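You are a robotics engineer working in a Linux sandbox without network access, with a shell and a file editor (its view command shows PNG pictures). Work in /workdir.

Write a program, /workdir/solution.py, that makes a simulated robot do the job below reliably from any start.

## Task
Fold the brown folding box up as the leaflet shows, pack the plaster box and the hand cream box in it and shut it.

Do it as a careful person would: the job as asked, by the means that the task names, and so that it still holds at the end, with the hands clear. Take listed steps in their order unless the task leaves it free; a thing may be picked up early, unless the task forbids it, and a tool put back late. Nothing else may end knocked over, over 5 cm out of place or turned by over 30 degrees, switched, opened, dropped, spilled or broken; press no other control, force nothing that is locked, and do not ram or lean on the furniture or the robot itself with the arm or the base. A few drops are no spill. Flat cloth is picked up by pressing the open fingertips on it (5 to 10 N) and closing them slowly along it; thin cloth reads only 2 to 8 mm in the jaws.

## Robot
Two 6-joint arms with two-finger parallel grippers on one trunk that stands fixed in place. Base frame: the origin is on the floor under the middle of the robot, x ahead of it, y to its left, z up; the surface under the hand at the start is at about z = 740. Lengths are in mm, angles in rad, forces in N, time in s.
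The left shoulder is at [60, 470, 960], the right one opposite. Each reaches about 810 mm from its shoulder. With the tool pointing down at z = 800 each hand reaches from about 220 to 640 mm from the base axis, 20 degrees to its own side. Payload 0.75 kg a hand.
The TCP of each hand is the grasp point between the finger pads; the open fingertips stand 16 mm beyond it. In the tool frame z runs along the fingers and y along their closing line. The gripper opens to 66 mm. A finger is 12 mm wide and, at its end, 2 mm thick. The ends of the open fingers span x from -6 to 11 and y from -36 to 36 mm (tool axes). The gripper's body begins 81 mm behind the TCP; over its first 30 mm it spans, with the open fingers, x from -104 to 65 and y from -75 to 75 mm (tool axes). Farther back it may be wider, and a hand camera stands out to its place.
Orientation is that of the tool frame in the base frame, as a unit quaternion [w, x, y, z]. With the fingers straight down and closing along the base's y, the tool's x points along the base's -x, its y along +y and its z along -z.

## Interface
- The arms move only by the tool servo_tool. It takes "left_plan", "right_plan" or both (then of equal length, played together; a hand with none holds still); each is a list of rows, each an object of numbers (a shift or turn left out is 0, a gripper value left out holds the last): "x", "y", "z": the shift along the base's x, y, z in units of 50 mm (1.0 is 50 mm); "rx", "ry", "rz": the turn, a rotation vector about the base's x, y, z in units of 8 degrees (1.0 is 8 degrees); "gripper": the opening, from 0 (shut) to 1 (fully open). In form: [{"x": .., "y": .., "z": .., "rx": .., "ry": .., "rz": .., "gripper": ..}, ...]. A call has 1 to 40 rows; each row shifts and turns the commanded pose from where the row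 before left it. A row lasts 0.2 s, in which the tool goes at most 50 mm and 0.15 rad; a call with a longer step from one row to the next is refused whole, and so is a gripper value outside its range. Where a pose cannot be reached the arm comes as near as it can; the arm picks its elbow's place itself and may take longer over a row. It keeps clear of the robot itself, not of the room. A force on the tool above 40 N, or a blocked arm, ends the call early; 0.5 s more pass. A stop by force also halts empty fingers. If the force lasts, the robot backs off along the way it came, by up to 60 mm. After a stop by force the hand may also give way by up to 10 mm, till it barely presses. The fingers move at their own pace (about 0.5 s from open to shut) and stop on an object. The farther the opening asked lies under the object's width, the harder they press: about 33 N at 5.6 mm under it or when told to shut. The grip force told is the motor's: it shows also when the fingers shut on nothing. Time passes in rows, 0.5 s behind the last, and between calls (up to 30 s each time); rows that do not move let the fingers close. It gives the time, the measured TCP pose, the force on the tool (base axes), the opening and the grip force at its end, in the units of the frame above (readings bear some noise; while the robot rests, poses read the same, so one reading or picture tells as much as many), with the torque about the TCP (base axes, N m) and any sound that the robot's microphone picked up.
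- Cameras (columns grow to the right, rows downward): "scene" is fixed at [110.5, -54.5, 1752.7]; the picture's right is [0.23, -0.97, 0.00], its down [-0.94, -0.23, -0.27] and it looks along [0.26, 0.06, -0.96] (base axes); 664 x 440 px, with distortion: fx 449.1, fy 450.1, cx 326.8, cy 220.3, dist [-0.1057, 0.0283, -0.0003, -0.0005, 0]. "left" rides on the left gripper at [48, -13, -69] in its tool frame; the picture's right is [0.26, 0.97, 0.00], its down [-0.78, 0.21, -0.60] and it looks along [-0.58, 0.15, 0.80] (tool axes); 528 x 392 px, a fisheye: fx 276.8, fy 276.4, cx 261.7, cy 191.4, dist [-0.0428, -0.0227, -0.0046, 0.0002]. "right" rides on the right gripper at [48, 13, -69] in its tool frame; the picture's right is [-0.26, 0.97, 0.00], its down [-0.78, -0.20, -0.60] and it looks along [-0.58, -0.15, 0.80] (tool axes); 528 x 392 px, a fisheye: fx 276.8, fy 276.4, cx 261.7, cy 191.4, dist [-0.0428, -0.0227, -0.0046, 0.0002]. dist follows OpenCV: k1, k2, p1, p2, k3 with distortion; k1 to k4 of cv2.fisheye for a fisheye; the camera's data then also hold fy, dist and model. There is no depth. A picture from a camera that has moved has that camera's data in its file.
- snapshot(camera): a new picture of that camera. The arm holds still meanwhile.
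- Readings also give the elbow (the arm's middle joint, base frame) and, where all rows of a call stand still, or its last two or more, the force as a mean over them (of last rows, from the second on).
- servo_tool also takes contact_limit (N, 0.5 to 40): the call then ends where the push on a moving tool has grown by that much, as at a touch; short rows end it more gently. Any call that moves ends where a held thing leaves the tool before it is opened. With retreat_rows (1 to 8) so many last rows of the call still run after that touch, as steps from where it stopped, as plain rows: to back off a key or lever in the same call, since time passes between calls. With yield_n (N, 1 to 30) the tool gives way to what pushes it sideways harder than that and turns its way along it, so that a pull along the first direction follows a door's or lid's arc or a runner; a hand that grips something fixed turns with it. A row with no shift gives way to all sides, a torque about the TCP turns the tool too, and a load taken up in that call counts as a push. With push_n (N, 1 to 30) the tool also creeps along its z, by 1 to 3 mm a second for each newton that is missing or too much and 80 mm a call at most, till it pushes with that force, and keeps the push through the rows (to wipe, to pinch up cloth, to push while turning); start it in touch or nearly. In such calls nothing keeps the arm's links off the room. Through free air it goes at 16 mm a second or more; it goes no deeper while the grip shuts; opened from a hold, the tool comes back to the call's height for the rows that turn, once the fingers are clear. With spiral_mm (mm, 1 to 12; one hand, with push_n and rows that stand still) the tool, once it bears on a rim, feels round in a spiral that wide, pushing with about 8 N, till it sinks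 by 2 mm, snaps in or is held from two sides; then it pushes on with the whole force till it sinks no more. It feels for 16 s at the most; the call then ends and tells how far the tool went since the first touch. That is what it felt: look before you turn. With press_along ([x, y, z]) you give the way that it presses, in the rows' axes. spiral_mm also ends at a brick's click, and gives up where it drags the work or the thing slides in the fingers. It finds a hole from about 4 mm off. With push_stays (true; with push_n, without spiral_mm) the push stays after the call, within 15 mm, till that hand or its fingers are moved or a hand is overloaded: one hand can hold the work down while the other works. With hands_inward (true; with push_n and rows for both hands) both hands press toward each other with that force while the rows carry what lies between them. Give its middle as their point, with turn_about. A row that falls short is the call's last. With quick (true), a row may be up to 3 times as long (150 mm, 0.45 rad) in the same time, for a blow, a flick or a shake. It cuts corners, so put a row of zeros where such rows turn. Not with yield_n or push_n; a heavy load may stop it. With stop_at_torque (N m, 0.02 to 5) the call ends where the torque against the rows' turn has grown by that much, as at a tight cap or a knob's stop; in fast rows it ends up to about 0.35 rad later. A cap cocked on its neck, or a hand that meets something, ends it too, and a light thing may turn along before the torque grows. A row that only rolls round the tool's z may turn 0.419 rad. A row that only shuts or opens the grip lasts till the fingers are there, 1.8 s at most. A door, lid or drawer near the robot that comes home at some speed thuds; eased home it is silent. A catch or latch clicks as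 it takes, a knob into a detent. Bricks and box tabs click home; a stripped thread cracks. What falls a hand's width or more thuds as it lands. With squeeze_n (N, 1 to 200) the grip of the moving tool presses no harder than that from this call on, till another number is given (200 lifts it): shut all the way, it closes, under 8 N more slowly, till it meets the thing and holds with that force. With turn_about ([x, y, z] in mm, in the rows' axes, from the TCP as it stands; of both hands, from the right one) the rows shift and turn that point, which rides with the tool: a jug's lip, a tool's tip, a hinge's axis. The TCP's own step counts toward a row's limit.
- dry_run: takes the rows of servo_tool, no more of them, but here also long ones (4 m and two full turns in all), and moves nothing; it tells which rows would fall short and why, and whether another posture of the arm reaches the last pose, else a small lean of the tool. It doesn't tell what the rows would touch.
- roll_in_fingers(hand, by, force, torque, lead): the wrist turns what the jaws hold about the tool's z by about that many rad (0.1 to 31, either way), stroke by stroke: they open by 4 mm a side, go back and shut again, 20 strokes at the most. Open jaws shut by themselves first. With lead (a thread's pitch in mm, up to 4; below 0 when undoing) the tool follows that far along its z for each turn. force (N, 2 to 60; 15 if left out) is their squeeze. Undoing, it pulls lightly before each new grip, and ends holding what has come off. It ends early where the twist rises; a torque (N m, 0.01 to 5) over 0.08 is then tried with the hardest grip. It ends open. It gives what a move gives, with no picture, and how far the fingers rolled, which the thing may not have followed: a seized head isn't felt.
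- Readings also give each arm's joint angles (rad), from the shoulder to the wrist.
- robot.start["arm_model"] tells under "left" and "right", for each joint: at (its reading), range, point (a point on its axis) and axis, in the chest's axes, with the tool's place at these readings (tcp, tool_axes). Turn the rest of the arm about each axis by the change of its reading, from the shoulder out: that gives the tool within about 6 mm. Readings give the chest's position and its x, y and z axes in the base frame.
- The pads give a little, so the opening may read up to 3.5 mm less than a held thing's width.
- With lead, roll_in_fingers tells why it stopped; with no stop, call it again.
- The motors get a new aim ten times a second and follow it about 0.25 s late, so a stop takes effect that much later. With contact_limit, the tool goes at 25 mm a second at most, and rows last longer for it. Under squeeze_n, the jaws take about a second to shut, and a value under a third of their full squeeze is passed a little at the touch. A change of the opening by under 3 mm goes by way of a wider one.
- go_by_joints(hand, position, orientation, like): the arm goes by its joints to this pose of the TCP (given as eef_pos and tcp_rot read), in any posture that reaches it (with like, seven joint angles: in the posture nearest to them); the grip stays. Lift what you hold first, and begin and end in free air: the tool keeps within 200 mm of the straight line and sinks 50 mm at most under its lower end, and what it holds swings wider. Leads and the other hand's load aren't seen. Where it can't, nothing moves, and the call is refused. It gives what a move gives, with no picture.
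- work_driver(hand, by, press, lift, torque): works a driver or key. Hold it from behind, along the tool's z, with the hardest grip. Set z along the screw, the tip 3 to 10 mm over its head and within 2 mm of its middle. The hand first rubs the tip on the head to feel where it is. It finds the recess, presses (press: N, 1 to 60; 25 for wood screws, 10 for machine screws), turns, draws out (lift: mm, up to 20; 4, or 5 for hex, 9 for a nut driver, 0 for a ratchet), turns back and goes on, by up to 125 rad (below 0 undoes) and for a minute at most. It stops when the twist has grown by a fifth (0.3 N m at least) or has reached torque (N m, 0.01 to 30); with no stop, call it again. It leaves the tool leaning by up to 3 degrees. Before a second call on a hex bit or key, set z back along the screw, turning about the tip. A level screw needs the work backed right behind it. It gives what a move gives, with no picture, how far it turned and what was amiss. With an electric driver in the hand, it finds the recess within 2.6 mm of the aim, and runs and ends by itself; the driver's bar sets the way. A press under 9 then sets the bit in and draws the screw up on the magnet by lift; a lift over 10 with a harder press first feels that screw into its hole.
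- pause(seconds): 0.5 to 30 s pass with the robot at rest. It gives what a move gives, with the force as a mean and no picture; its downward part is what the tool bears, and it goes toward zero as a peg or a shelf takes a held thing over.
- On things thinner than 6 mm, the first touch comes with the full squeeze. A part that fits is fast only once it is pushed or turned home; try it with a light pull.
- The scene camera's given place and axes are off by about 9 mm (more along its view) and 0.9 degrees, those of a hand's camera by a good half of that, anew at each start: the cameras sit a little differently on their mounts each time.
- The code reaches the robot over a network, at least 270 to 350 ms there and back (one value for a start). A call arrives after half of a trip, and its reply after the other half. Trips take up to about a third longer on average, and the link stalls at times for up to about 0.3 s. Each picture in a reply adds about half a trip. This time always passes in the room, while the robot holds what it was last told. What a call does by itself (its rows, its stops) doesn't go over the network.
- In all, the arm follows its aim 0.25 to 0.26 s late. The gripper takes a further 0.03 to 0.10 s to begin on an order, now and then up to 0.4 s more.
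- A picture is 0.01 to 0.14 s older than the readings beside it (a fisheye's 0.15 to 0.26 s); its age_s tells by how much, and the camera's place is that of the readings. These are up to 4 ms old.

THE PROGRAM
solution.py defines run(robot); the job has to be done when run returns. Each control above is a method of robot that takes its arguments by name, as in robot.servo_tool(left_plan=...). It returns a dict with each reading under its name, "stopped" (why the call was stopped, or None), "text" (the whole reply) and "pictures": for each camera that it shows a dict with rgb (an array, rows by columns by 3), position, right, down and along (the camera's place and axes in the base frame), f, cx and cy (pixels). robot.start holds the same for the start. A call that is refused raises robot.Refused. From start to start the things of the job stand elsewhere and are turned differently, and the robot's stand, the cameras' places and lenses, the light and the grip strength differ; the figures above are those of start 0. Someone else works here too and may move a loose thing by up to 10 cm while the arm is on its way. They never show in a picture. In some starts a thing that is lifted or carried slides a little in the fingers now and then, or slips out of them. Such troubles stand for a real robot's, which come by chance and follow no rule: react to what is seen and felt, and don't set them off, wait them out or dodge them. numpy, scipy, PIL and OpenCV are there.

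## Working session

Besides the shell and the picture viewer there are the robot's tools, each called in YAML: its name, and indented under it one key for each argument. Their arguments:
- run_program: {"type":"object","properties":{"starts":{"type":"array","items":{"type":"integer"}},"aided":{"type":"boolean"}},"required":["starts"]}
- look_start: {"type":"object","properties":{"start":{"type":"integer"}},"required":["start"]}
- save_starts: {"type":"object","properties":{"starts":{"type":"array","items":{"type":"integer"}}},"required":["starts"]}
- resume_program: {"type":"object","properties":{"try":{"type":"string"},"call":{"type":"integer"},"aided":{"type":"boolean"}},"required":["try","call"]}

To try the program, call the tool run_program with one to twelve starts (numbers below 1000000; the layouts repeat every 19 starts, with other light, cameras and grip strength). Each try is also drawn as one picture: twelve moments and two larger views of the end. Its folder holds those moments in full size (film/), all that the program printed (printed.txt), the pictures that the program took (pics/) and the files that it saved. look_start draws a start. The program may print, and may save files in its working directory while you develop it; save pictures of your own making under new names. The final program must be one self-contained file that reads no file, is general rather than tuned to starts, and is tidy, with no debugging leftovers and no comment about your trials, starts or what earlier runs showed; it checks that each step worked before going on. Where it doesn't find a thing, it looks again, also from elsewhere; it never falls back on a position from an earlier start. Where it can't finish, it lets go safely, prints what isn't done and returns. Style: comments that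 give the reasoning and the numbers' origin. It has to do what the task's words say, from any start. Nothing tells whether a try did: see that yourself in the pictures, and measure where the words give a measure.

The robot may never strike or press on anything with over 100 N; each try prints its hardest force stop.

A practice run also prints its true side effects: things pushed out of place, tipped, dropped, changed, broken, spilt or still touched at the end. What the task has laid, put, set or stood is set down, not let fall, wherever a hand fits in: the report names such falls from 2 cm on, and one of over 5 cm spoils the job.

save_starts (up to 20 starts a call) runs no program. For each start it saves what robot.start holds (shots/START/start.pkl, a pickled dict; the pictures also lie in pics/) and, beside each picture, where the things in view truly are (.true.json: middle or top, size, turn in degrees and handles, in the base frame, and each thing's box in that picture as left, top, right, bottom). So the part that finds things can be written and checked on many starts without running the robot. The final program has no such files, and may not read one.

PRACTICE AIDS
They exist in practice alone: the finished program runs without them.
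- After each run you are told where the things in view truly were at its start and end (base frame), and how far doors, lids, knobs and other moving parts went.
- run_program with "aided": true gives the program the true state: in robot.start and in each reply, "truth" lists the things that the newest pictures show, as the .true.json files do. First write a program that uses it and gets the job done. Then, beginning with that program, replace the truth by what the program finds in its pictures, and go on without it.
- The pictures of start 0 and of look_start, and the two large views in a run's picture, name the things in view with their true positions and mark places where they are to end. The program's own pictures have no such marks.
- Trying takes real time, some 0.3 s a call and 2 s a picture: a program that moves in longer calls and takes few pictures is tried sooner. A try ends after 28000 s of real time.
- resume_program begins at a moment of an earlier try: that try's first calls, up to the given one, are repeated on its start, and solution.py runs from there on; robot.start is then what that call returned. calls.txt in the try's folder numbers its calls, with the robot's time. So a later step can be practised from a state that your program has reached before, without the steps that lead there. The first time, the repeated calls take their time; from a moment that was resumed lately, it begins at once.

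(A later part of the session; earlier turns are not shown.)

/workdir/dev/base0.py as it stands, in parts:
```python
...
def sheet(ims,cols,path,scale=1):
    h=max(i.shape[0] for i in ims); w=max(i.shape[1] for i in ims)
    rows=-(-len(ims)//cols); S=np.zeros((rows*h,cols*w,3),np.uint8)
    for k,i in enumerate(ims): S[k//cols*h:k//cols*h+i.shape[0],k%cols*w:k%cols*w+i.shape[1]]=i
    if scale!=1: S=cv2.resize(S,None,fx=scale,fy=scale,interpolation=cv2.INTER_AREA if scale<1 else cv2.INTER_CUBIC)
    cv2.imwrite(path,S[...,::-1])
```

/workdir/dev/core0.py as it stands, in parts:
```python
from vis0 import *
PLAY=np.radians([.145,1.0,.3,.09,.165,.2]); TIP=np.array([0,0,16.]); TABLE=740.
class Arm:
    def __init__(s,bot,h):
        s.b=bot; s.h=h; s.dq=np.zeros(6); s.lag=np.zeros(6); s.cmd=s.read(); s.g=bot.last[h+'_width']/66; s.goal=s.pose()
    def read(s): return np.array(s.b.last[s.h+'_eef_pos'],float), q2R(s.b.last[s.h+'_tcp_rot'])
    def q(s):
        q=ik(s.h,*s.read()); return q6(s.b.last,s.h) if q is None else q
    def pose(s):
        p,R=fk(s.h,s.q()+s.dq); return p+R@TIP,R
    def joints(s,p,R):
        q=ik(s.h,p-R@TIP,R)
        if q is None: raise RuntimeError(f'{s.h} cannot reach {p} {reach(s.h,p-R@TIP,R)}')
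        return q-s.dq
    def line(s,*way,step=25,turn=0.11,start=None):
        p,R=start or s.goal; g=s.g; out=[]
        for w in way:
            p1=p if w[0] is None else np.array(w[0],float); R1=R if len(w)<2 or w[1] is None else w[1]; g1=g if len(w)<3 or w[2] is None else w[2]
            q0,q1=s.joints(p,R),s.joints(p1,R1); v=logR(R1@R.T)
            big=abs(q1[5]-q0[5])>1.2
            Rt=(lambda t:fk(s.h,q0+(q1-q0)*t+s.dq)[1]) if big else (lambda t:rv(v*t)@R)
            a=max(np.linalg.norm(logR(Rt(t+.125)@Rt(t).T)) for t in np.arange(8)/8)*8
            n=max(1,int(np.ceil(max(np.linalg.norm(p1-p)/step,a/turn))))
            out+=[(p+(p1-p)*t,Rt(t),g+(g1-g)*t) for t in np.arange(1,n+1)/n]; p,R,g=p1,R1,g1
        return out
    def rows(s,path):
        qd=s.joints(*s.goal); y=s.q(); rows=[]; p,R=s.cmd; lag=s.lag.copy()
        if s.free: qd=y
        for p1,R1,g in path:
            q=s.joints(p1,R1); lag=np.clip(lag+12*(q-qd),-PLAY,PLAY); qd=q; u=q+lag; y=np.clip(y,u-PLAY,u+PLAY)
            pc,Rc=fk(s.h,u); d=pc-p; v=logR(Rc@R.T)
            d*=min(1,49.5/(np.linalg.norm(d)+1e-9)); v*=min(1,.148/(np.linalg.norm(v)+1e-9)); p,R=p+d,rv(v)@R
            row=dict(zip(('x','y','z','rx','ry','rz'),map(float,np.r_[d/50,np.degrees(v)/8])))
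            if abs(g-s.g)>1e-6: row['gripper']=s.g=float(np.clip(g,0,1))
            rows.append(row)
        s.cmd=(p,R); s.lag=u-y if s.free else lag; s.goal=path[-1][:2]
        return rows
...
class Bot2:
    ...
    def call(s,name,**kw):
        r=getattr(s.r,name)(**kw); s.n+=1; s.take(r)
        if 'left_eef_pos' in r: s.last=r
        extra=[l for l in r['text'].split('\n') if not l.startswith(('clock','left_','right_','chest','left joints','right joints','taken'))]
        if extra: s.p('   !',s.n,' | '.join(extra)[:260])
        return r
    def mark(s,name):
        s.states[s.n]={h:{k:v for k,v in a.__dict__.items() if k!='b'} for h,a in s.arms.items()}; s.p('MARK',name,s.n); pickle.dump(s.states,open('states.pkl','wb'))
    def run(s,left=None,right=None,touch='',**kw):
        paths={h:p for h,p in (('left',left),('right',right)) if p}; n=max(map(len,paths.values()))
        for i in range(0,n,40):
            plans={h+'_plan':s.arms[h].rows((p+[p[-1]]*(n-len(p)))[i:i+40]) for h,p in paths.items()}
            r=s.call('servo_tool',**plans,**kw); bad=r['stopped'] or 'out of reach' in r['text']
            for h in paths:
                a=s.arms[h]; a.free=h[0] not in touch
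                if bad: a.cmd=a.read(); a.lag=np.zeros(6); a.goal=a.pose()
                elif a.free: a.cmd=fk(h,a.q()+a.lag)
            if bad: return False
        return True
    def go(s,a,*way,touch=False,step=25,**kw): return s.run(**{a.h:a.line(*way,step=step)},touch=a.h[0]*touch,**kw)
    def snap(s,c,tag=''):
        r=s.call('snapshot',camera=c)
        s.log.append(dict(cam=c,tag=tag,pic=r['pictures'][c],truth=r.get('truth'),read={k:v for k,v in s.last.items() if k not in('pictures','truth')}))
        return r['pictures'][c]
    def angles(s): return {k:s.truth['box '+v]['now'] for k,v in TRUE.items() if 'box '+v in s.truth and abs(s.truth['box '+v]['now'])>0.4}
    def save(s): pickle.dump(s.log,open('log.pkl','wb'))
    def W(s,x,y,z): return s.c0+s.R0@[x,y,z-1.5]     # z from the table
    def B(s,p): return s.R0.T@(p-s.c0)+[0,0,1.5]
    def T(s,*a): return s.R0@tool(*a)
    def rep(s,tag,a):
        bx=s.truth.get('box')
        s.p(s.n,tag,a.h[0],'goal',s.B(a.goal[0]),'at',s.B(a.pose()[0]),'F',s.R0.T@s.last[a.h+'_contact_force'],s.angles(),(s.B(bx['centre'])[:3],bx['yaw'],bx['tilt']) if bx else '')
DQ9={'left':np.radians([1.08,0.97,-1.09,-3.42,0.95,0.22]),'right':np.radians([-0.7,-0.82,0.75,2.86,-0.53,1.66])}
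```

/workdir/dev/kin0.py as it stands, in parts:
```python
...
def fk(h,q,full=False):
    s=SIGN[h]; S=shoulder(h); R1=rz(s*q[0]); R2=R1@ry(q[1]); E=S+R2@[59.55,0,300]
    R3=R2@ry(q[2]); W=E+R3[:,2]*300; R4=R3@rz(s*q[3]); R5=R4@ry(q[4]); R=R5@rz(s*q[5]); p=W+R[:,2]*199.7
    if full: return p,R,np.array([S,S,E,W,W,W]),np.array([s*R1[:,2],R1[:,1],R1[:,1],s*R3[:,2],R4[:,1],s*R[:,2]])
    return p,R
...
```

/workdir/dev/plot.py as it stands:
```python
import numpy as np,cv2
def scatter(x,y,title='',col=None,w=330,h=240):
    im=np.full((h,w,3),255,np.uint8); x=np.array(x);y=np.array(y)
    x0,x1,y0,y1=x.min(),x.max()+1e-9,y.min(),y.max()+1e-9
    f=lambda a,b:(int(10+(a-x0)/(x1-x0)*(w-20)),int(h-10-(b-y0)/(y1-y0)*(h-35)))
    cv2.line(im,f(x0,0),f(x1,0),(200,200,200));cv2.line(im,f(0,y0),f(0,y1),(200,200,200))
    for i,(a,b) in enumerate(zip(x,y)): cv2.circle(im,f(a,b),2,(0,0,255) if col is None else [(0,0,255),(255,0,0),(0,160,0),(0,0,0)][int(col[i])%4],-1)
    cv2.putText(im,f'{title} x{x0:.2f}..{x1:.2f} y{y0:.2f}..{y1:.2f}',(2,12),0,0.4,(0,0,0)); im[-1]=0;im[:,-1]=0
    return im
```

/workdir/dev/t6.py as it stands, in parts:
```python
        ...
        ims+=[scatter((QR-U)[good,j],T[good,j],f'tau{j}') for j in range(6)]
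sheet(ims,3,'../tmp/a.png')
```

```bash
cd /workdir && cat > dev/last.sh <<'EOF'
#!/bin/bash
# show log of newest run, and make a sheet of its pictures: last.sh [cols] [scale] [python slice]
d=$(ls -d /workdir/runs/*/ | sort | tail -1); echo $d; cut -c1-${W:-230} $d/log.txt | tail -${N:-70}; tail -5 $d/printed.txt | cut -c1-300
cd /workdir/dev; python3 -c "
from base0 import *
L=pickle.load(open('$d/log.pkl','rb'))
ims=[]
for l in L[${3:-:}]:
    im=l['pic']['rgb'].copy()
    if l['cam']=='scene': im=cv2.resize(im[90:330,80:403],(528,392),interpolation=cv2.INTER_CUBIC)
    cv2.putText(im,l['tag'],(5,385),0,0.7,(255,255,0),2); ims.append(im)
if ims: sheet(ims,${1:-3},'/workdir/tmp/a.png',${2:-0.8})"
EOF
chmod +x dev/last.sh; dev/last.sh
```

```text
/workdir/runs/006_start9/
3  l goal [0. 0. 8.] at [-0.   0.5  7. ] F [-1.5  1.4  1.2] {} (array([0.2, 0.1, 1. ]), 4.0, 0)
3  r goal [  -0. -205.    8.] at [   0.7 -205.2    8. ] F [-3.  -0.5  1.9] {} (array([0.2, 0.1, 1. ]), 4.0, 0)
4  l goal [0. 0. 6.] at [ 0.7 -0.3  5.8] F [-0.8  2.6  1.5] {} (array([0.2, 0.1, 1. ]), 4.0, 0)
4  r goal [  -0. -205.    6.] at [   1.  -205.3    6. ] F [-2.6 -1.3  2.5] {} (array([0.2, 0.1, 1. ]), 4.0, 0)
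5  l goal [0. 0. 4.] at [ 1.  -1.3  5.5] F [-1.9  2.1  3.5] {} (array([0.2, 0.1, 1. ]), 4.0, 0)
5  r goal [  -0. -205.    4.] at [   0.8 -205.3    3.9] F [-2.  -1.5  1.7] {} (array([0.2, 0.1, 1. ]), 4.0, 0)
6  l goal [0. 0. 2.] at [ 1.3 -1.8  5.3] F [-2.6  3.8  6. ] {} (array([ 0.1, -0.9,  1. ]), 4.0, 0)
6  r goal [  -0. -205.    2.] at [   1.2 -205.     3.5] F [-2.6 -2.7  4.1] {} (array([ 0.1, -0.9,  1. ]), 4.0, 0)
7  l goal [0. 0. 0.] at [ 1.5 -2.5  5.2] F [-1.9  4.2  6.8] {} (array([ 1.1, -2. ,  1. ]), 4.0, 0)
7  r goal [  -0. -205.    0.] at [   1.6 -204.5    3.4] F [-3.4 -4.2  8.2] {} (array([ 1.1, -2. ,  1. ]), 4.0, 0)
8  l goal [ 0.  0. -2.] at [ 2.2 -3.5  5.2] F [-3.5  4.4  8.8] {} (array([ 1.1, -2. ,  1. ]), 4.0, 0)
8  r goal [  -0. -205.   -2.] at [   1.9 -204.2    3.4] F [-5.8 -7.1 12.2] {} (array([ 1.1, -2. ,  1. ]), 4.0, 0)
9  l goal [ 0.  0. -6.] at [ 3.2 -4.9  5.1] F [-3.7  5.  12.9] {} (array([ 2., -4.,  1.]), 4.0, 0)
9  r goal [  -0. -205.   -6.] at [   2.5 -203.8    3.5] F [-9.1 -9.8 17.8] {} (array([ 2., -4.,  1.]), 4.0, 0)
10  l goal [  0.   0. -12.] at [ 5.1 -7.5  4.9] F [-6.3  6.5 18.2] {} (array([ 3.8, -6.2,  1. ]), 4.0, 0)
10  r goal [  -0. -205.  -12.] at [   3.1 -203.4    3.4] F [-14.2 -14.2  25.2] {} (array([ 3.8, -6.2,  1. ]), 4.0, 0)
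   ! 11 stops so far: 1, the hardest at 40 N | stopped in row 1 (right hand): the force on the tool passed its limit at 40 N (the readings are from after the stop); the commanded pose is now the measured one
11  l goal [  7.3 -10.6   5.7] at [  7.3 -10.6   5.7] F [-1.7 -0.6  6.6] {} (array([ 6.6, -9.3,  1. ]), 4.0, 0)
11  r goal [   5.3 -200.1    7.1] at [   5.3 -200.1    7.1] F [-0.3  0.3  1.5] {} (array([ 6.6, -9.3,  1. ]), 4.0, 0)
   ! 12 stops so far: 1, the hardest at 40 N
   ! 13 stops so far: 1, the hardest at 40 N
   ! 17 stops so far: 1, the hardest at 40 N
MARK down 17
   ! 18 stops so far: 1, the hardest at 40 N
18 push r goal [  -0. -195.   -3.] at [   5.3 -199.2    4.4] F [ -6.2 -10.4  13.6] {} (array([ 6.6, -9.3,  1. ]), 4.0, 0)
   ! 19 stops so far: 1, the hardest at 40 N
19 push r goal [  -0. -190.   -3.] at [   6.8 -194.6    4.5] F [-4.5 -9.  13.2] {} (array([ 6.8, -6.3,  1. ]), 4.0, 0)
   ! 20 stops so far: 1, the hardest at 40 N
20 push r goal [  -0. -186.   -3.] at [   7.8 -190.2    4.3] F [-2.7 -8.9 12.4] {} (array([ 8.1, -1.4,  1. ]), 4.0, 0)
   ! 21 stops so far: 1, the hardest at 40 N
21 push r goal [  -0. -182.   -3.] at [   8.3 -186.2    4.2] F [-3.  -8.1 11.7] {} (array([8.4, 2.6, 2. ]), 4.0, 0)
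   ! 22 stops so far: 1, the hardest at 40 N
22 push r goal [  -0. -176.   -3.] at [   8.5 -181.1    4.2] F [-2.9 -9.7 10.9] {} (array([8.7, 7.6, 2. ]), 4.0, 0)
   ! 23 stops so far: 1, the hardest at 40 N
23 push r goal [   0. -170.   -3.] at [   8.3 -174.4    4.3] F [-3.4 -8.4 12.9] {} (array([ 9.1, 13.6,  1. ]), 4.0, 0)
   ! 25 stops so far: 1, the hardest at 40 N
25 lift r goal [   0. -170.    0.] at [   7.  -173.     4.3] F [ 5.1 -2.7  1.9] {} (array([ 8.2, 15.6,  1. ]), 4.0, 0)
   ! 26 stops so far: 1, the hardest at 40 N
26 lift r goal [   0. -170.    4.] at [   3.1 -170.5    4.6] F [ 2.4  0.5 -1.5] {} (array([ 8.3, 17.6,  1. ]), 3.0, 0)
   ! 27 stops so far: 1, the hardest at 40 N
27 lift r goal [   0. -170.    8.] at [   0.3 -169.8    6.1] F [ 2.4  1.9 -2. ] {} (array([ 8.3, 17.6,  1. ]), 3.0, 0)
   ! 28 stops so far: 1, the hardest at 40 N
28 lift r goal [   0. -170.   14.] at [  -0.1 -169.5   11.3] F [ 1.4  1.2 -2. ] {} (array([ 8.3, 17.6,  1. ]), 3.0, 0)
   ! 29 stops so far: 1, the hardest at 40 N
29 lift r goal [   0. -170.   20.] at [  -0.1 -169.    17.7] F [ 2.6  1.7 -2.3] {} (array([ 8.3, 17.6,  1. ]), 3.0, 0)
```

View /workdir/tmp/a.png

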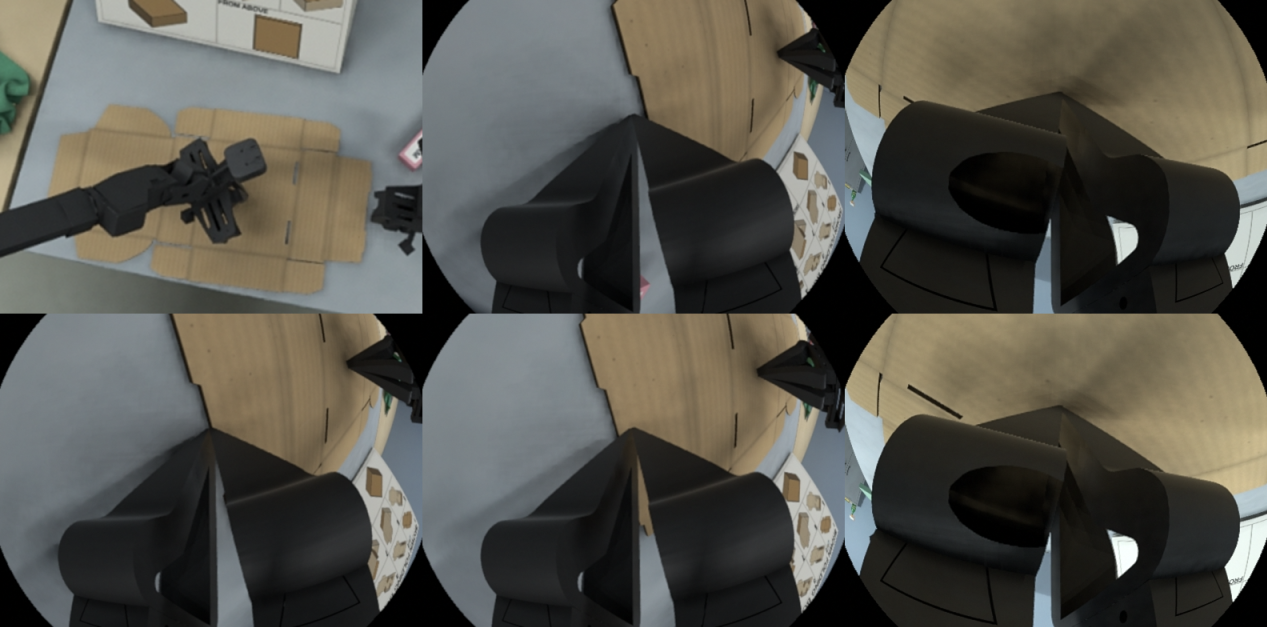

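```bash
cd /workdir && sed -i "s/'right joints','taken'))/'right joints','taken','stops so far'))/" dev/core0.py && cat > solution.py <<'EOF'
import sys; sys.path.insert(0,'/workdir/dev')
from core0 import *
def run(robot):
    b=Bot2(robot); L,R=b.L,b.R; W,T=b.W,b.T
    for a in (L,R): a.dq=DQ9[a.h]; a.goal=a.pose()
    b.c0,b.R0=np.array([421.8,65.9,741.5]),Rz(3.6); D=[]; rng=np.random.default_rng(0)
    b.go(L,([350,300,950],))
    for o in ((0,35,90),(45,0,0),(45,30,-45),(45,25,45),(-45,25,45),(135,25,45)):
        b.go(R,(W(-50,-240,30),T(*o),0)); b.go(R,(W(-50,-240,10),)); b.go(R,(W(-50,-240,7),))
        b.go(R,(W(-50,-240,-2),),touch=True,step=4); b.rep(str(o),R); d=[]
        for k in range(10):
            b.go(R,(W(-50+rng.uniform(-3,3),-240+rng.uniform(-3,3),[-2,-10,-6,-12][k%4]),),touch=True,step=4); b.go(R,(None,),(None,),(None,),touch=True)
            d.append((ik('right',*R.cmd),R.q(),b.last['right_mean force'],b.last['right_ft_torque']))
        D.append(d); b.go(R,(W(-50,-240,30),))
    pickle.dump(D,open('st.pkl','wb')); b.save()
EOF
```

```text
(no output)
```

run_program:
  starts: [9]
  aided: true

```text
start 9: the program ran to its end; ended at 225 s after 151 calls; force stops 10, the hardest at 44 N; side effects: none; picture: runs/007_start9/film.png
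truly, at the start (base frame, mm): brown folding box middle [422.0, 66.0, 741.0], turned 4.0 degrees; plaster box middle [495.0, -320.0, 751.0], turned -171.0 degrees; brown folding box inside top [422.0, 68.0, 743.0], turned 4.0 degrees; hand cream box middle [576.0, -211.0, 753.0], turned 147.0 degrees; brown folding box inner wall middle [432.0, -96.0, 741.0], turned to -0.0 degrees (shut 90.0, open 0.0); brown folding box left side middle [309.0, 59.0, 741.0], turned to -0.0 degrees (shut 90.0, open 0.0); brown folding box left back ear middle [302.0, 161.0, 741.0], turned to 0.0 degrees (shut 90.0, open 0.0); brown folding box wall top middle [430.0, -67.0, 741.0], turned to -0.0 degrees (shut 90.0, open 0.0); brown folding box back wall middle [415.0, 169.0, 741.0], turned to -0.0 degrees (shut 90.0, open 0.0); brown folding box left front ear middle [316.0, -44.0, 741.0], turned to -0.0 degrees (shut 90.0, open 0.0); brown folding box front wall middle [428.0, -37.0, 741.0], turned to -0.0 degrees (shut 90.0, open 0.0); brown folding box left lid wing middle [307.0, 263.0, 741.0], turned to 0.0 degrees (shut 90.0, open 0.0); yellow-taped parcel middle [388.0, -435.0, 761.0], turned -93.0 degrees; brown folding box lid middle [409.0, 267.0, 741.0], turned to 0.0 degrees (shut 90.0, open 0.0); brown folding box right side middle [535.0, 73.0, 741.0], turned to -0.0 degrees (shut 90.0, open 0.0); brown folding box right back ear middle [528.0, 175.0, 741.0], turned to 0.0 degrees (shut 90.0, open 0.0)
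truly, at the end (base frame, mm): brown folding box middle [422.0, 66.0, 741.0], turned 4.0 degrees; plaster box middle [495.0, -320.0, 751.0], turned -171.0 degrees; brown folding box inside top [422.0, 68.0, 743.0], turned 4.0 degrees; hand cream box middle [576.0, -211.0, 753.0], turned 147.0 degrees; brown folding box inner wall middle [432.0, -96.0, 741.0], turned to -0.0 degrees (shut 90.0, open 0.0); brown folding box wall top middle [430.0, -67.0, 741.0], turned to -0.0 degrees (shut 90.0, open 0.0); brown folding box front wall middle [428.0, -37.0, 741.0], turned to -0.0 degrees (shut 90.0, open 0.0); brown folding box left front ear middle [316.0, -44.0, 741.0], turned to -0.0 degrees (shut 90.0, open 0.0); brown folding box right front ear middle [541.0, -29.0, 741.0], turned to -0.0 degrees (shut 90.0, open 0.0); brown folding box left lid wing middle [307.0, 263.0, 741.0], turned to 0.0 degrees (shut 90.0, open 0.0); brown folding box lid middle [409.0, 267.0, 741.0], turned to 0.0 degrees (shut 90.0, open 0.0); brown folding box lid flap middle [403.0, 360.0, 741.0], turned to 0.0 degrees (shut 90.0, open 0.0); yellow-taped parcel middle [388.0, -435.0, 761.0], turned -93.0 degrees; brown folding box left side middle [309.0, 59.0, 741.0], turned to -0.0 degrees (shut 90.0, open 0.0); brown folding box left back ear middle [302.0, 161.0, 741.0], turned to 0.0 degrees (shut 90.0, open 0.0); brown folding box back wall middle [415.0, 169.0, 741.0], turned to -0.0 degrees (shut 90.0, open 0.0)
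truly, parts that move: brown folding box inner wall turns from 90 (shut) to 0 (open) degrees: -0 at the start, -0 to -0 on the way, -0 at the end; brown folding box left side turns from 90 (shut) to 0 (open) degrees: -0 at the start, -0 to -0 on the way, -0 at the end; brown folding box left back ear turns from 90 (shut) to 0 (open) degrees: 0 at the start, 0 to 0 on the way, 0 at the end; brown folding box wall top turns from 90 (shut) to 0 (open) degrees: -0 at the start, -0 to -0 on the way, -0 at the end; brown folding box back wall turns from 90 (shut) to 0 (open) degrees: -0 at the start, -0 to -0 on the way, -0 at the end; brown folding box left front ear turns from 90 (shut) to 0 (open) degrees: -0 at the start, -0 to -0 on the way, -0 at the end; brown folding box front wall turns from 90 (shut) to 0 (open) degrees: -0 at the start, -0 to -0 on the way, -0 at the end; brown folding box left lid wing turns from 90 (shut) to 0 (open) degrees: 0 at the start, 0 to 0 on the way, 0 at the end
```

```bash
cd /workdir && dev/last.sh; cd dev; python3 - <<'EOF'
from kin0 import *
from plot import *
D=pickle.load(open('../runs/007_start9/st.pkl','rb'))
E=[];T=[];C=[]
for i,d in enumerate(D):
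    e=[];t=[]
    for u,q,F,M in d:
        p,R,pts,ax=fk('right',q,True); F=np.array(F if not isinstance(F,str) else eval(F[:F.index(']')+1]))
        e.append(np.degrees(u-q)); t.append(-np.cross(ax,p-pts)@F/1000)
    E+=e;T+=t;C+=[i]*len(e)
E=np.array(E);T=np.array(T)
sheet([scatter(T[:,j],E[:,j],f'{j}',C) for j in range(6)],3,'../tmp/a.png')
for j in range(6): k=np.polyfit(T[:,j],E[:,j],1); print(j,'kp',57.3/k[0],k[1])
EOF
```

```text
/workdir/runs/007_start9/
5 (0, 35, 90) r goal [ -50. -240.   -2.] at [ -47.8 -238.6    3.5] F [-6.8 -5.4 11. ] {} (array([0.2, 0.1, 1. ]), 4.0, 0)
30 (45, 0, 0) r goal [ -50. -240.   -2.] at [ -50.7 -240.4    2.3] F [-8.9 -6.7 13.5] {} (array([0.2, 0.1, 1. ]), 4.0, 0)
   ! 37 stopped in row 2 (right hand): the force on the tool passed its limit at 41 N (the readings are from after the stop); the commanded pose is now the measured one
55 (45, 30, -45) r goal [ -50. -240.   -2.] at [ -49.7 -240.     2.6] F [-9.7 -7.1 13.1] {} (array([0.2, 0.1, 1. ]), 4.0, 0)
80 (45, 25, 45) r goal [ -50. -240.   -2.] at [ -48.6 -238.9    5.8] F [-14.5 -12.2  26.2] {} (array([0.2, 0.1, 1. ]), 4.0, 0)
   ! 83 stopped in row 3 (right hand): the force on the tool passed its limit at 44 N (the readings are from after the stop); the commanded pose is now the measured one
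   ! 85 stopped in row 4 (right hand): the force on the tool passed its limit at 43 N (the readings are from after the stop); the commanded pose is now the measured one
   ! 87 stopped in row 5 (right hand): the force on the tool passed its limit at 44 N (the readings are from after the stop); the commanded pose is now the measured one
   ! 91 stopped in row 3 (right hand): the force on the tool passed its limit at 40 N (the readings are from after the stop); the commanded pose is now the measured one
   ! 95 stopped in row 2 (right hand): the force on the tool passed its limit at 44 N (the readings are from after the stop); the commanded pose is now the measured one
   ! 99 stopped in row 3 (right hand): the force on the tool passed its limit at 43 N (the readings are from after the stop); the commanded pose is now the measured one
105 (-45, 25, 45) r goal [ -50. -240.   -2.] at [ -48.6 -240.     2.4] F [-8.1 -4.9 12.1] {} (array([0.2, 0.1, 1. ]), 4.0, 0)
   ! 108 stopped in row 3 (right hand): the force on the tool passed its limit at 40 N (the readings are from after the stop); the commanded pose is now the measured one
   ! 112 stopped in row 2 (right hand): the force on the tool passed its limit at 41 N (the readings are from after the stop); the commanded pose is now the measured one
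   ! 120 stopped in row 3 (right hand): the force on the tool passed its limit at 40 N (the readings are from after the stop); the commanded pose is now the measured one
130 (135, 25, 45) r goal [ -50. -240.   -2.] at [ -49.2 -240.4    2.3] F [-7.7 -9.  14.9] {} (array([0.2, 0.1, 1. ]), 4.0, 0)
0 kp 177.09591775861185 0.028845063802688014
1 kp 175.2649629538385 -0.22514027220676563
2 kp 256.3728847141118 -0.06877911062504652
3 kp 305.99161293834123 0.39797451208174095
4 kp 174.54436115159288 0.011476680909089631
5 kp -6.560410651436235e-14 -0.5051918037786449
```

View /workdir/tmp/a.png

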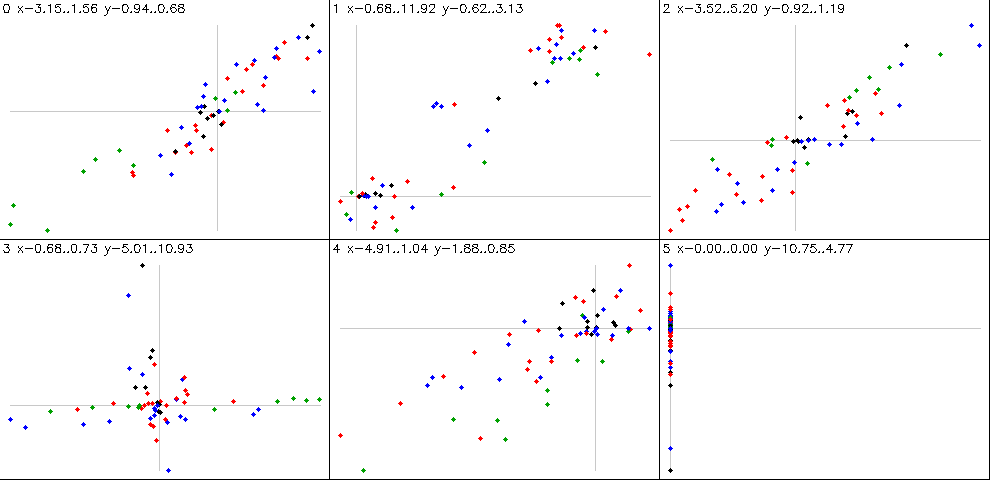

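```bash
cd /workdir && python3 - <<'EOF'
s=open('dev/core0.py').read()
s=s.replace("TABLE=740.","TABLE=740.; KP=np.array([180,240,240,30,150,10.])*1000")
s=s.replace("s.goal=s.pose()\n    def read","s.goal=s.pose(); s.f=np.zeros(3)\n    def read")
s=s.replace("p,R=start or s.goal; g=s.g; out=[]","p,R,g,f=start or (*s.goal,s.g,s.f); out=[]")
s=s.replace("            q0,q1=s.joints(p,R)","            f1=f if len(w)<4 or w[3] is None else np.array(w[3],float)*np.ones(3)\n            q0,q1=s.joints(p,R)")
s=s.replace("g+(g1-g)*t) for t in np.arange(1,n+1)/n]; p,R,g=p1,R1,g1","g+(g1-g)*t,f+(f1-f)*t) for t in np.arange(1,n+1)/n]; p,R,g,f=p1,R1,g1,f1")
s=s.replace("/step,a/turn))))","/step,a/turn,np.linalg.norm(f1-f)/4))))")
s=s.replace("    def rows(s,path):\n        qd=s.joints(*s.goal);","""    def loaded(s,p,R,f):
        q=s.joints(p,R); _,_,pts,ax=fk(s.h,q,True); return q+np.cross(ax,p-pts)@f/KP
    def rows(s,path):
        qd=s.loaded(*s.goal,s.f);""")
s=s.replace("for p1,R1,g in path:\n            q=s.joints(p1,R1);","for p1,R1,g,s.f in path:\n            q=s.loaded(p1,R1,s.f);")
s=s.replace("a.lag=np.zeros(6); a.goal=a.pose()","a.lag=np.zeros(6); a.goal=a.pose(); a.f=np.zeros(3)")
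open('dev/core0.py','w').write(s)
EOF
cat > solution.py <<'EOF'
import sys; sys.path.insert(0,'/workdir/dev')
from core0 import *
def run(robot):
    b=Bot2(robot); L,R=b.L,b.R; W,T=b.W,b.T
    for a in (L,R): a.dq=DQ9[a.h]; a.goal=a.pose()
    b.c0,b.R0=np.array([421.8,65.9,741.5]),Rz(3.6); F=lambda *f:b.R0@f
    try:
        b.run(L.line((W(0,0,60),T(-60,25,-70),0)),R.line((W(0,-200,60),T(0,35,90),0)))
        b.run(L.line((W(0,0,12),)),R.line((W(0,-200,12),)))
        b.go(L,(W(0,0,5.3),),(None,None,None,F(0,0,-14)),touch=True,step=4); b.rep('hold',L)
        b.go(R,(W(0,-200,3.4),),(None,None,None,F(0,0,-2)),touch=True,step=4); b.rep('down',R); b.mark('down')
        for y in (-192,-189,-187,-185,-183,-181):
            b.go(R,(W(0,y,3.4),),touch=True,step=3); b.rep('push',R)
        b.snap('right')
        for z in (3.4,5,7,10,14,20):
            b.go(R,(W(0,-181+z*z/100,z),None,None,0),touch=True,step=3); b.rep('lift',R)
        b.snap('right'); b.snap('left')
        for y,z in ((-170,20),(-160,20),(-150,20),(-140,20),(-130,20),(-120,20),(-100,20),(-80,25),(-70,25),(-100,25),(-130,25)):
            b.go(R,(W(0,y,z),),touch=True,step=5); b.rep('on',R)
        b.snap('right'); b.snap('left'); b.snap('scene')
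    finally: b.save()
EOF
```

```text
(no output)
```

run_program:
  starts: [9]
  aided: true

```text
start 9: the program ran to its end; ended at 43 s after 33 calls; force stops 0; side effects: order box is still touched; picture: runs/008_start9/film.png
truly, at the start (base frame, mm): brown folding box middle [422.0, 66.0, 741.0], turned 4.0 degrees; plaster box middle [495.0, -320.0, 751.0], turned -171.0 degrees; brown folding box inside top [422.0, 68.0, 743.0], turned 4.0 degrees; hand cream box middle [576.0, -211.0, 753.0], turned 147.0 degrees; brown folding box inner wall middle [432.0, -96.0, 741.0], turned to -0.0 degrees (shut 90.0, open 0.0); brown folding box left side middle [309.0, 59.0, 741.0], turned to -0.0 degrees (shut 90.0, open 0.0); brown folding box left back ear middle [302.0, 161.0, 741.0], turned to 0.0 degrees (shut 90.0, open 0.0); brown folding box wall top middle [430.0, -67.0, 741.0], turned to -0.0 degrees (shut 90.0, open 0.0); brown folding box back wall middle [415.0, 169.0, 741.0], turned to -0.0 degrees (shut 90.0, open 0.0); brown folding box left front ear middle [316.0, -44.0, 741.0], turned to -0.0 degrees (shut 90.0, open 0.0); brown folding box front wall middle [428.0, -37.0, 741.0], turned to -0.0 degrees (shut 90.0, open 0.0); brown folding box left lid wing middle [307.0, 263.0, 741.0], turned to 0.0 degrees (shut 90.0, open 0.0); yellow-taped parcel middle [388.0, -435.0, 761.0], turned -93.0 degrees; brown folding box lid middle [409.0, 267.0, 741.0], turned to 0.0 degrees (shut 90.0, open 0.0); brown folding box right side middle [535.0, 73.0, 741.0], turned to -0.0 degrees (shut 90.0, open 0.0); brown folding box right back ear middle [528.0, 175.0, 741.0], turned to 0.0 degrees (shut 90.0, open 0.0)
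truly, at the end (base frame, mm): brown folding box middle [422.0, 66.0, 741.0], turned 4.0 degrees; plaster box middle [495.0, -320.0, 751.0], turned -171.0 degrees; brown folding box inside top [421.0, 68.0, 743.0], turned 4.0 degrees; hand cream box middle [576.0, -211.0, 753.0], turned 147.0 degrees; brown folding box wall top middle [430.0, -67.0, 742.0], turned to -0.0 degrees (shut 90.0, open 0.0); brown folding box inner wall middle [432.0, -96.0, 742.0], turned to -0.0 degrees (shut 90.0, open 0.0); brown folding box front wall middle [428.0, -37.0, 742.0], turned to 0.0 degrees (shut 90.0, open 0.0); brown folding box back wall middle [415.0, 169.0, 741.0], turned to 0.0 degrees (shut 90.0, open 0.0); brown folding box left side middle [309.0, 59.0, 741.0], turned to 0.0 degrees (shut 90.0, open 0.0); brown folding box right side middle [534.0, 74.0, 742.0], turned to 0.0 degrees (shut 90.0, open 0.0); brown folding box right front ear middle [541.0, -29.0, 742.0], turned to -0.0 degrees (shut 90.0, open 0.0); brown folding box left front ear middle [315.0, -43.0, 742.0], turned to -0.0 degrees (shut 90.0, open 0.0); brown folding box left back ear middle [302.0, 161.0, 742.0], turned to 0.0 degrees (shut 90.0, open 0.0); brown folding box right back ear middle [528.0, 176.0, 742.0], turned to 0.0 degrees (shut 90.0, open 0.0); brown folding box lid middle [409.0, 267.0, 741.0], turned to -0.0 degrees (shut 90.0, open 0.0); brown folding box left lid wing middle [306.0, 264.0, 741.0], turned to 0.0 degrees (shut 90.0, open 0.0)
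truly, parts that move: brown folding box inner wall turns from 90 (shut) to 0 (open) degrees: -0 at the start, -0 to -0 on the way, -0 at the end; brown folding box left side turns from 90 (shut) to 0 (open) degrees: -0 at the start, -0 to -0 on the way, 0 at the end; brown folding box left back ear turns from 90 (shut) to 0 (open) degrees: 0 at the start, 0 to 0 on the way, 0 at the end; brown folding box wall top turns from 90 (shut) to 0 (open) degrees: -0 at the start, -0 to -0 on the way, -0 at the end; brown folding box back wall turns from 90 (shut) to 0 (open) degrees: -0 at the start, -0 to -0 on the way, 0 at the end; brown folding box left front ear turns from 90 (shut) to 0 (open) degrees: -0 at the start, -0 to -0 on the way, -0 at the end; brown folding box front wall turns from 90 (shut) to 0 (open) degrees: -0 at the start, -0 to -0 on the way, 0 at the end; brown folding box left lid wing turns from 90 (shut) to 0 (open) degrees: 0 at the start, 0 to 0 on the way, 0 at the end
```

```bash
cd /workdir && dev/last.sh
```

```text
/workdir/runs/008_start9/
3 hold l goal [0.  0.  5.3] at [0.4 0.6 4.8] F [ 4.  -5.7 16.7] {} (array([0.2, 0.1, 1. ]), 4.0, 0)
4 down r goal [  -0.  -200.     3.4] at [   0.1 -199.9    3.3] F [-0.6  0.1  6.9] {} (array([0.2, 0.1, 1. ]), 4.0, 0)
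MARK down 4
5 push r goal [   0.  -192.     3.4] at [   2.1 -196.5    3.3] F [-4.3 -5.1  7.2] {} (array([0.2, 0.1, 1. ]), 4.0, 0)
6 push r goal [  -0.  -189.     3.4] at [   2.5 -193.7    3. ] F [-3.8 -6.   7.7] {} (array([0.2, 0.1, 1. ]), 4.0, 0)
7 push r goal [   0.  -187.     3.4] at [   2.9 -191.9    3.4] F [-4.1 -6.1  8.7] {} (array([0.2, 0.1, 1. ]), 4.0, 0)
8 push r goal [  -0.  -185.     3.4] at [   3.3 -190.4    3.2] F [-4.  -7.3  8.8] {} (array([0.2, 0.1, 1. ]), 4.0, 0)
9 push r goal [   0.  -183.     3.4] at [   3.6 -188.3    3.2] F [-4.4 -8.8 10. ] {} (array([0.2, 0.1, 1. ]), 4.0, 0)
10 push r goal [  -0.  -181.     3.4] at [   3.7 -188.3    3.1] F [ -5.6 -11.6  14. ] {} (array([0.2, 0.1, 1. ]), 4.0, 0)
12 lift r goal [  -0.  -180.9    3.4] at [   6.1 -187.6    3.3] F [-0.1 -7.7 -1.9] {} (array([0.2, 0.1, 1. ]), 4.0, 0)
13 lift r goal [   0.  -180.8    5. ] at [   6.3 -187.5    3.5] F [ 2.1 -6.5 -1.4] {} (array([0.2, 0.1, 1. ]), 4.0, 0)
14 lift r goal [   0.  -180.5    7. ] at [   5.2 -187.6    3.5] F [ 1.9 -6.  -2. ] {} (array([0.2, 0.1, 1. ]), 4.0, 0)
15 lift r goal [  -0. -180.   10.] at [   4.4 -187.5    3.9] F [ 2.  -4.1 -1.6] {} (array([0.2, 0.1, 1. ]), 4.0, 0)
16 lift r goal [  -0. -179.   14.] at [  -0.5 -179.5   10. ] F [-0.1 -0.2 -1.6] {} (array([0.2, 0.1, 1. ]), 4.0, 0)
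17 lift r goal [  -0. -177.   20.] at [   1.1 -177.5   16.5] F [ 0.2 -0.4 -1.2] {} (array([0.2, 0.1, 1. ]), 4.0, 0)
20 on r goal [   0. -170.   20.] at [   0.2 -170.7   18.6] F [-3.  -1.4  0.3] {} (array([0.2, 0.1, 1. ]), 4.0, 0)
21 on r goal [   0. -160.   20.] at [   1.3 -160.2   17.9] F [-1.9 -1.2  1.7] {} (array([0.2, 0.1, 1. ]), 4.0, 0)
22 on r goal [   0. -150.   20.] at [   1.3 -150.3   18.5] F [-2.7 -1.1  0.9] {} (array([0.2, 0.1, 1. ]), 4.0, 0)
23 on r goal [  -0. -140.   20.] at [   0.8 -140.3   17.6] F [-3.1 -1.7  1.3] {} (array([0.2, 0.1, 1. ]), 4.0, 0)
24 on r goal [  -0. -130.   20.] at [   1.2 -130.4   17.6] F [-2.5 -2.5  1.7] {} (array([0.2, 0.1, 1. ]), 4.0, 0)
25 on r goal [  -0. -120.   20.] at [   1.1 -121.4   17.3] F [-3.1 -2.2  1.2] {} (array([0.2, 0.1, 1. ]), 4.0, 0)
26 on r goal [   0. -100.   20.] at [   1.4 -101.5   16.4] F [-3.2 -3.   2.3] {} (array([0.2, 0.1, 1. ]), 4.0, 0)
27 on r goal [ -0. -80.  25.] at [  2.3 -81.9  20.7] F [-2.6 -1.9  0.5] {} (array([0.2, 0.1, 1. ]), 4.0, 0)
28 on r goal [ -0. -70.  25.] at [  2.3 -71.8  19.9] F [-3.8 -2.6  0.8] {} (array([0.2, 0.1, 1. ]), 4.0, 0)
29 on r goal [   0. -100.   25.] at [   1.4 -100.1   17.8] F [ 3.5  3.1 -2.5] {} (array([0.2, 0.1, 1. ]), 4.0, 0)
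30 on r goal [  -0. -130.   25.] at [   2.8 -129.7   19.3] F [ 2.9  1.1 -2.7] {} (array([0.2, 0.1, 1. ]), 4.0, 0)
```

View /workdir/tmp/a.png

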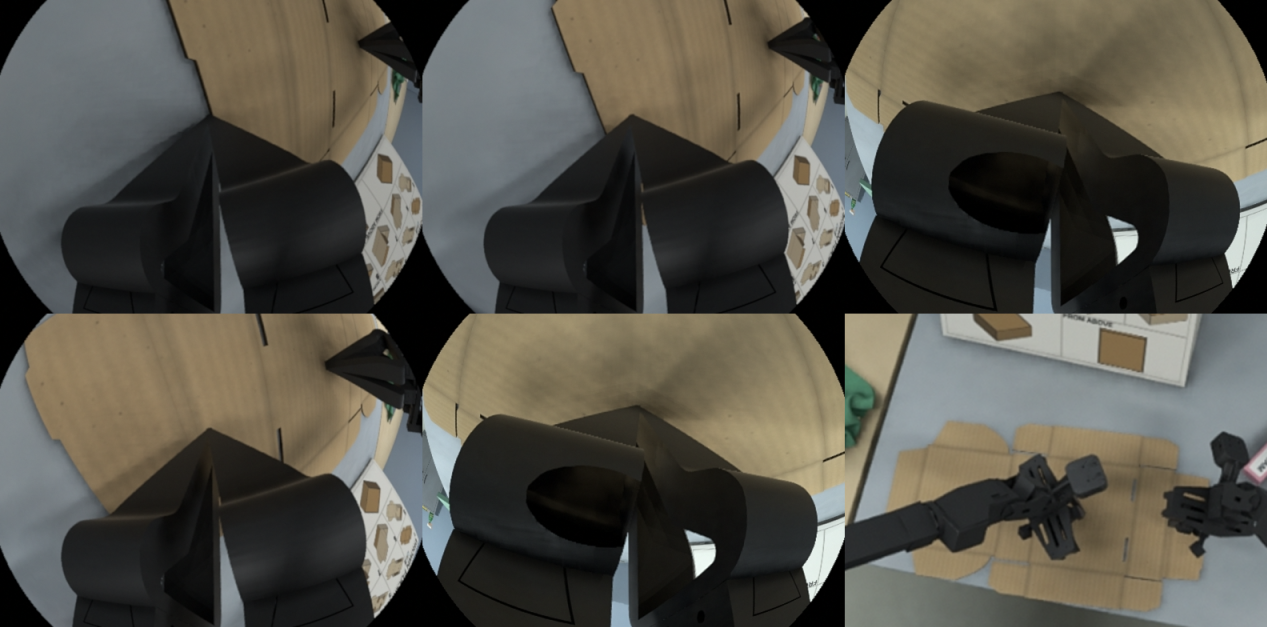

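```bash
cd /workdir && cat > solution.py <<'EOF'
import sys; sys.path.insert(0,'/workdir/dev')
from core0 import *
def run(robot):
    b=Bot2(robot); L,R=b.L,b.R; W,T=b.W,b.T
    for a in (L,R): a.dq=DQ9[a.h]; a.goal=a.pose()
    b.c0,b.R0=np.array([421.8,65.9,741.5]),Rz(3.6); F=lambda *f:b.R0@f
    try:
        b.run(L.line((W(0,30,60),T(-60,25,-70),0)),R.line((W(0,-200,60),T(0,35,90),0)))
        b.run(L.line((W(0,30,12),)))
        b.go(L,(W(0,30,5.3),),(None,None,None,F(0,0,-14)),touch=True,step=4); b.rep('hold',L)
        for o,g,off in (((0,18,90),0,(0,0,0)),((90,0,90),0,(-6,0,0)),((90,10,-90),0,(-6,0,0)),((0,12,90),1,(0,-33,0)),((0,25,90),1,(0,-33,0)),((0,42,90),1,(0,-33,0))):
            Rt=T(*o); d=-Rt@off; b.p('=====',o,g)
            def rep(t): b.p(b.n,t,b.B(R.pose()[0]-d),b.R0.T@b.last['right_contact_force'],b.angles())
            b.go(R,(W(0,-193,30)+d,Rt,g)); b.go(R,(W(0,-193,8)+d,))
            b.go(R,(W(0,-193,2.5)+d,),(None,None,None,F(0,0,-2)),touch=True,step=3); rep('down'); z0=b.B(R.pose()[0]-d)[2]
            b.go(R,(W(0,-188,z0)+d,None,None,F(0,7,-1)),touch=True,step=1.5); rep('push')
            for z in (2,4,7,12,18):
                b.go(R,(W(0,-188+z*z/100,z0+z)+d,None,None,F(0,5,1)),touch=True,step=2); rep('lift')
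            b.snap('right',str(o))
            b.go(R,(W(0,-205,20)+d,None,None,0),step=8); rep('back')
            if b.angles():
                b.go(R,(W(0,-205,50)+d,),(W(0,-175,50)+d,));b.go(R,(W(0,-175,10)+d,)); b.go(R,(W(0,-175,z0+3)+d,None,None,F(0,0,-5)),touch=True); b.go(R,(W(0,-175,40)+d,None,None,0)); rep('flat')
    finally: b.save()
EOF
```

```text
(no output)
```

run_program:
  starts: [9]
  aided: true

```text
start 9: the program ran to its end; ended at 115 s after 81 calls; force stops 0; side effects: order box is still touched; picture: runs/009_start9/film.png
truly, at the start (base frame, mm): brown folding box middle [422.0, 66.0, 741.0], turned 4.0 degrees; plaster box middle [495.0, -320.0, 751.0], turned -171.0 degrees; brown folding box inside top [422.0, 68.0, 743.0], turned 4.0 degrees; hand cream box middle [576.0, -211.0, 753.0], turned 147.0 degrees; brown folding box inner wall middle [432.0, -96.0, 741.0], turned to -0.0 degrees (shut 90.0, open 0.0); brown folding box left side middle [309.0, 59.0, 741.0], turned to -0.0 degrees (shut 90.0, open 0.0); brown folding box left back ear middle [302.0, 161.0, 741.0], turned to 0.0 degrees (shut 90.0, open 0.0); brown folding box wall top middle [430.0, -67.0, 741.0], turned to -0.0 degrees (shut 90.0, open 0.0); brown folding box back wall middle [415.0, 169.0, 741.0], turned to -0.0 degrees (shut 90.0, open 0.0); brown folding box left front ear middle [316.0, -44.0, 741.0], turned to -0.0 degrees (shut 90.0, open 0.0); brown folding box front wall middle [428.0, -37.0, 741.0], turned to -0.0 degrees (shut 90.0, open 0.0); brown folding box left lid wing middle [307.0, 263.0, 741.0], turned to 0.0 degrees (shut 90.0, open 0.0); yellow-taped parcel middle [388.0, -435.0, 761.0], turned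 -93.0 degrees; brown folding box lid middle [409.0, 267.0, 741.0], turned to 0.0 degrees (shut 90.0, open 0.0); brown folding box right side middle [535.0, 73.0, 741.0], turned to -0.0 degrees (shut 90.0, open 0.0); brown folding box right back ear middle [528.0, 175.0, 741.0], turned to 0.0 degrees (shut 90.0, open 0.0)
truly, at the end (base frame, mm): brown folding box middle [421.0, 68.0, 741.0], turned 4.0 degrees; plaster box middle [495.0, -320.0, 751.0], turned -171.0 degrees; brown folding box inside top [421.0, 70.0, 743.0], turned 4.0 degrees; hand cream box middle [576.0, -211.0, 753.0], turned 147.0 degrees; brown folding box inner wall middle [433.0, -94.0, 742.0], turned to 0.0 degrees (shut 90.0, open 0.0); brown folding box back wall middle [414.0, 171.0, 741.0], turned to 0.1 degrees (shut 90.0, open 0.0); brown folding box wall top middle [430.0, -65.0, 742.0], turned to -0.0 degrees (shut 90.0, open 0.0); brown folding box front wall middle [428.0, -35.0, 742.0], turned to -0.0 degrees (shut 90.0, open 0.0); brown folding box left side middle [308.0, 60.0, 742.0], turned to 0.1 degrees (shut 90.0, open 0.0); brown folding box right side middle [534.0, 76.0, 742.0], turned to 0.1 degrees (shut 90.0, open 0.0); brown folding box left back ear middle [301.0, 162.0, 742.0], turned to 0.1 degrees (shut 90.0, open 0.0); brown folding box right back ear middle [527.0, 178.0, 742.0], turned to 0.1 degrees (shut 90.0, open 0.0); brown folding box right front ear middle [541.0, -27.0, 742.0], turned to -0.0 degrees (shut 90.0, open 0.0); brown folding box left front ear middle [316.0, -42.0, 742.0], turned to -0.0 degrees (shut 90.0, open 0.0); brown folding box lid middle [407.0, 269.0, 742.0], turned to -0.1 degrees (shut 90.0, open 0.0); brown folding box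 left lid wing middle [305.0, 265.0, 742.0], turned to -0.0 degrees (shut 90.0, open 0.0)
truly, parts that move: brown folding box inner wall turns from 90 (shut) to 0 (open) degrees: -0 at the start, -0 to 2.4 on the way, 0 at the end; brown folding box left side turns from 90 (shut) to 0 (open) degrees: -0 at the start, -0 to 0.1 on the way, 0.1 at the end; brown folding box left back ear turns from 90 (shut) to 0 (open) degrees: 0 at the start, 0 to 0.1 on the way, 0.1 at the end; brown folding box wall top turns from 90 (shut) to 0 (open) degrees: -0 at the start, -0 to 2.8 on the way, -0 at the end; brown folding box back wall turns from 90 (shut) to 0 (open) degrees: -0 at the start, -0 to 0.1 on the way, 0.1 at the end; brown folding box left front ear turns from 90 (shut) to 0 (open) degrees: -0 at the start, -0 to -0 on the way, -0 at the end; brown folding box front wall turns from 90 (shut) to 0 (open) degrees: -0 at the start, -0 to 4.1 on the way, -0 at the end; brown folding box left lid wing turns from 90 (shut) to 0 (open) degrees: 0 at the start, 0 to 0 on the way, -0 at the end
```

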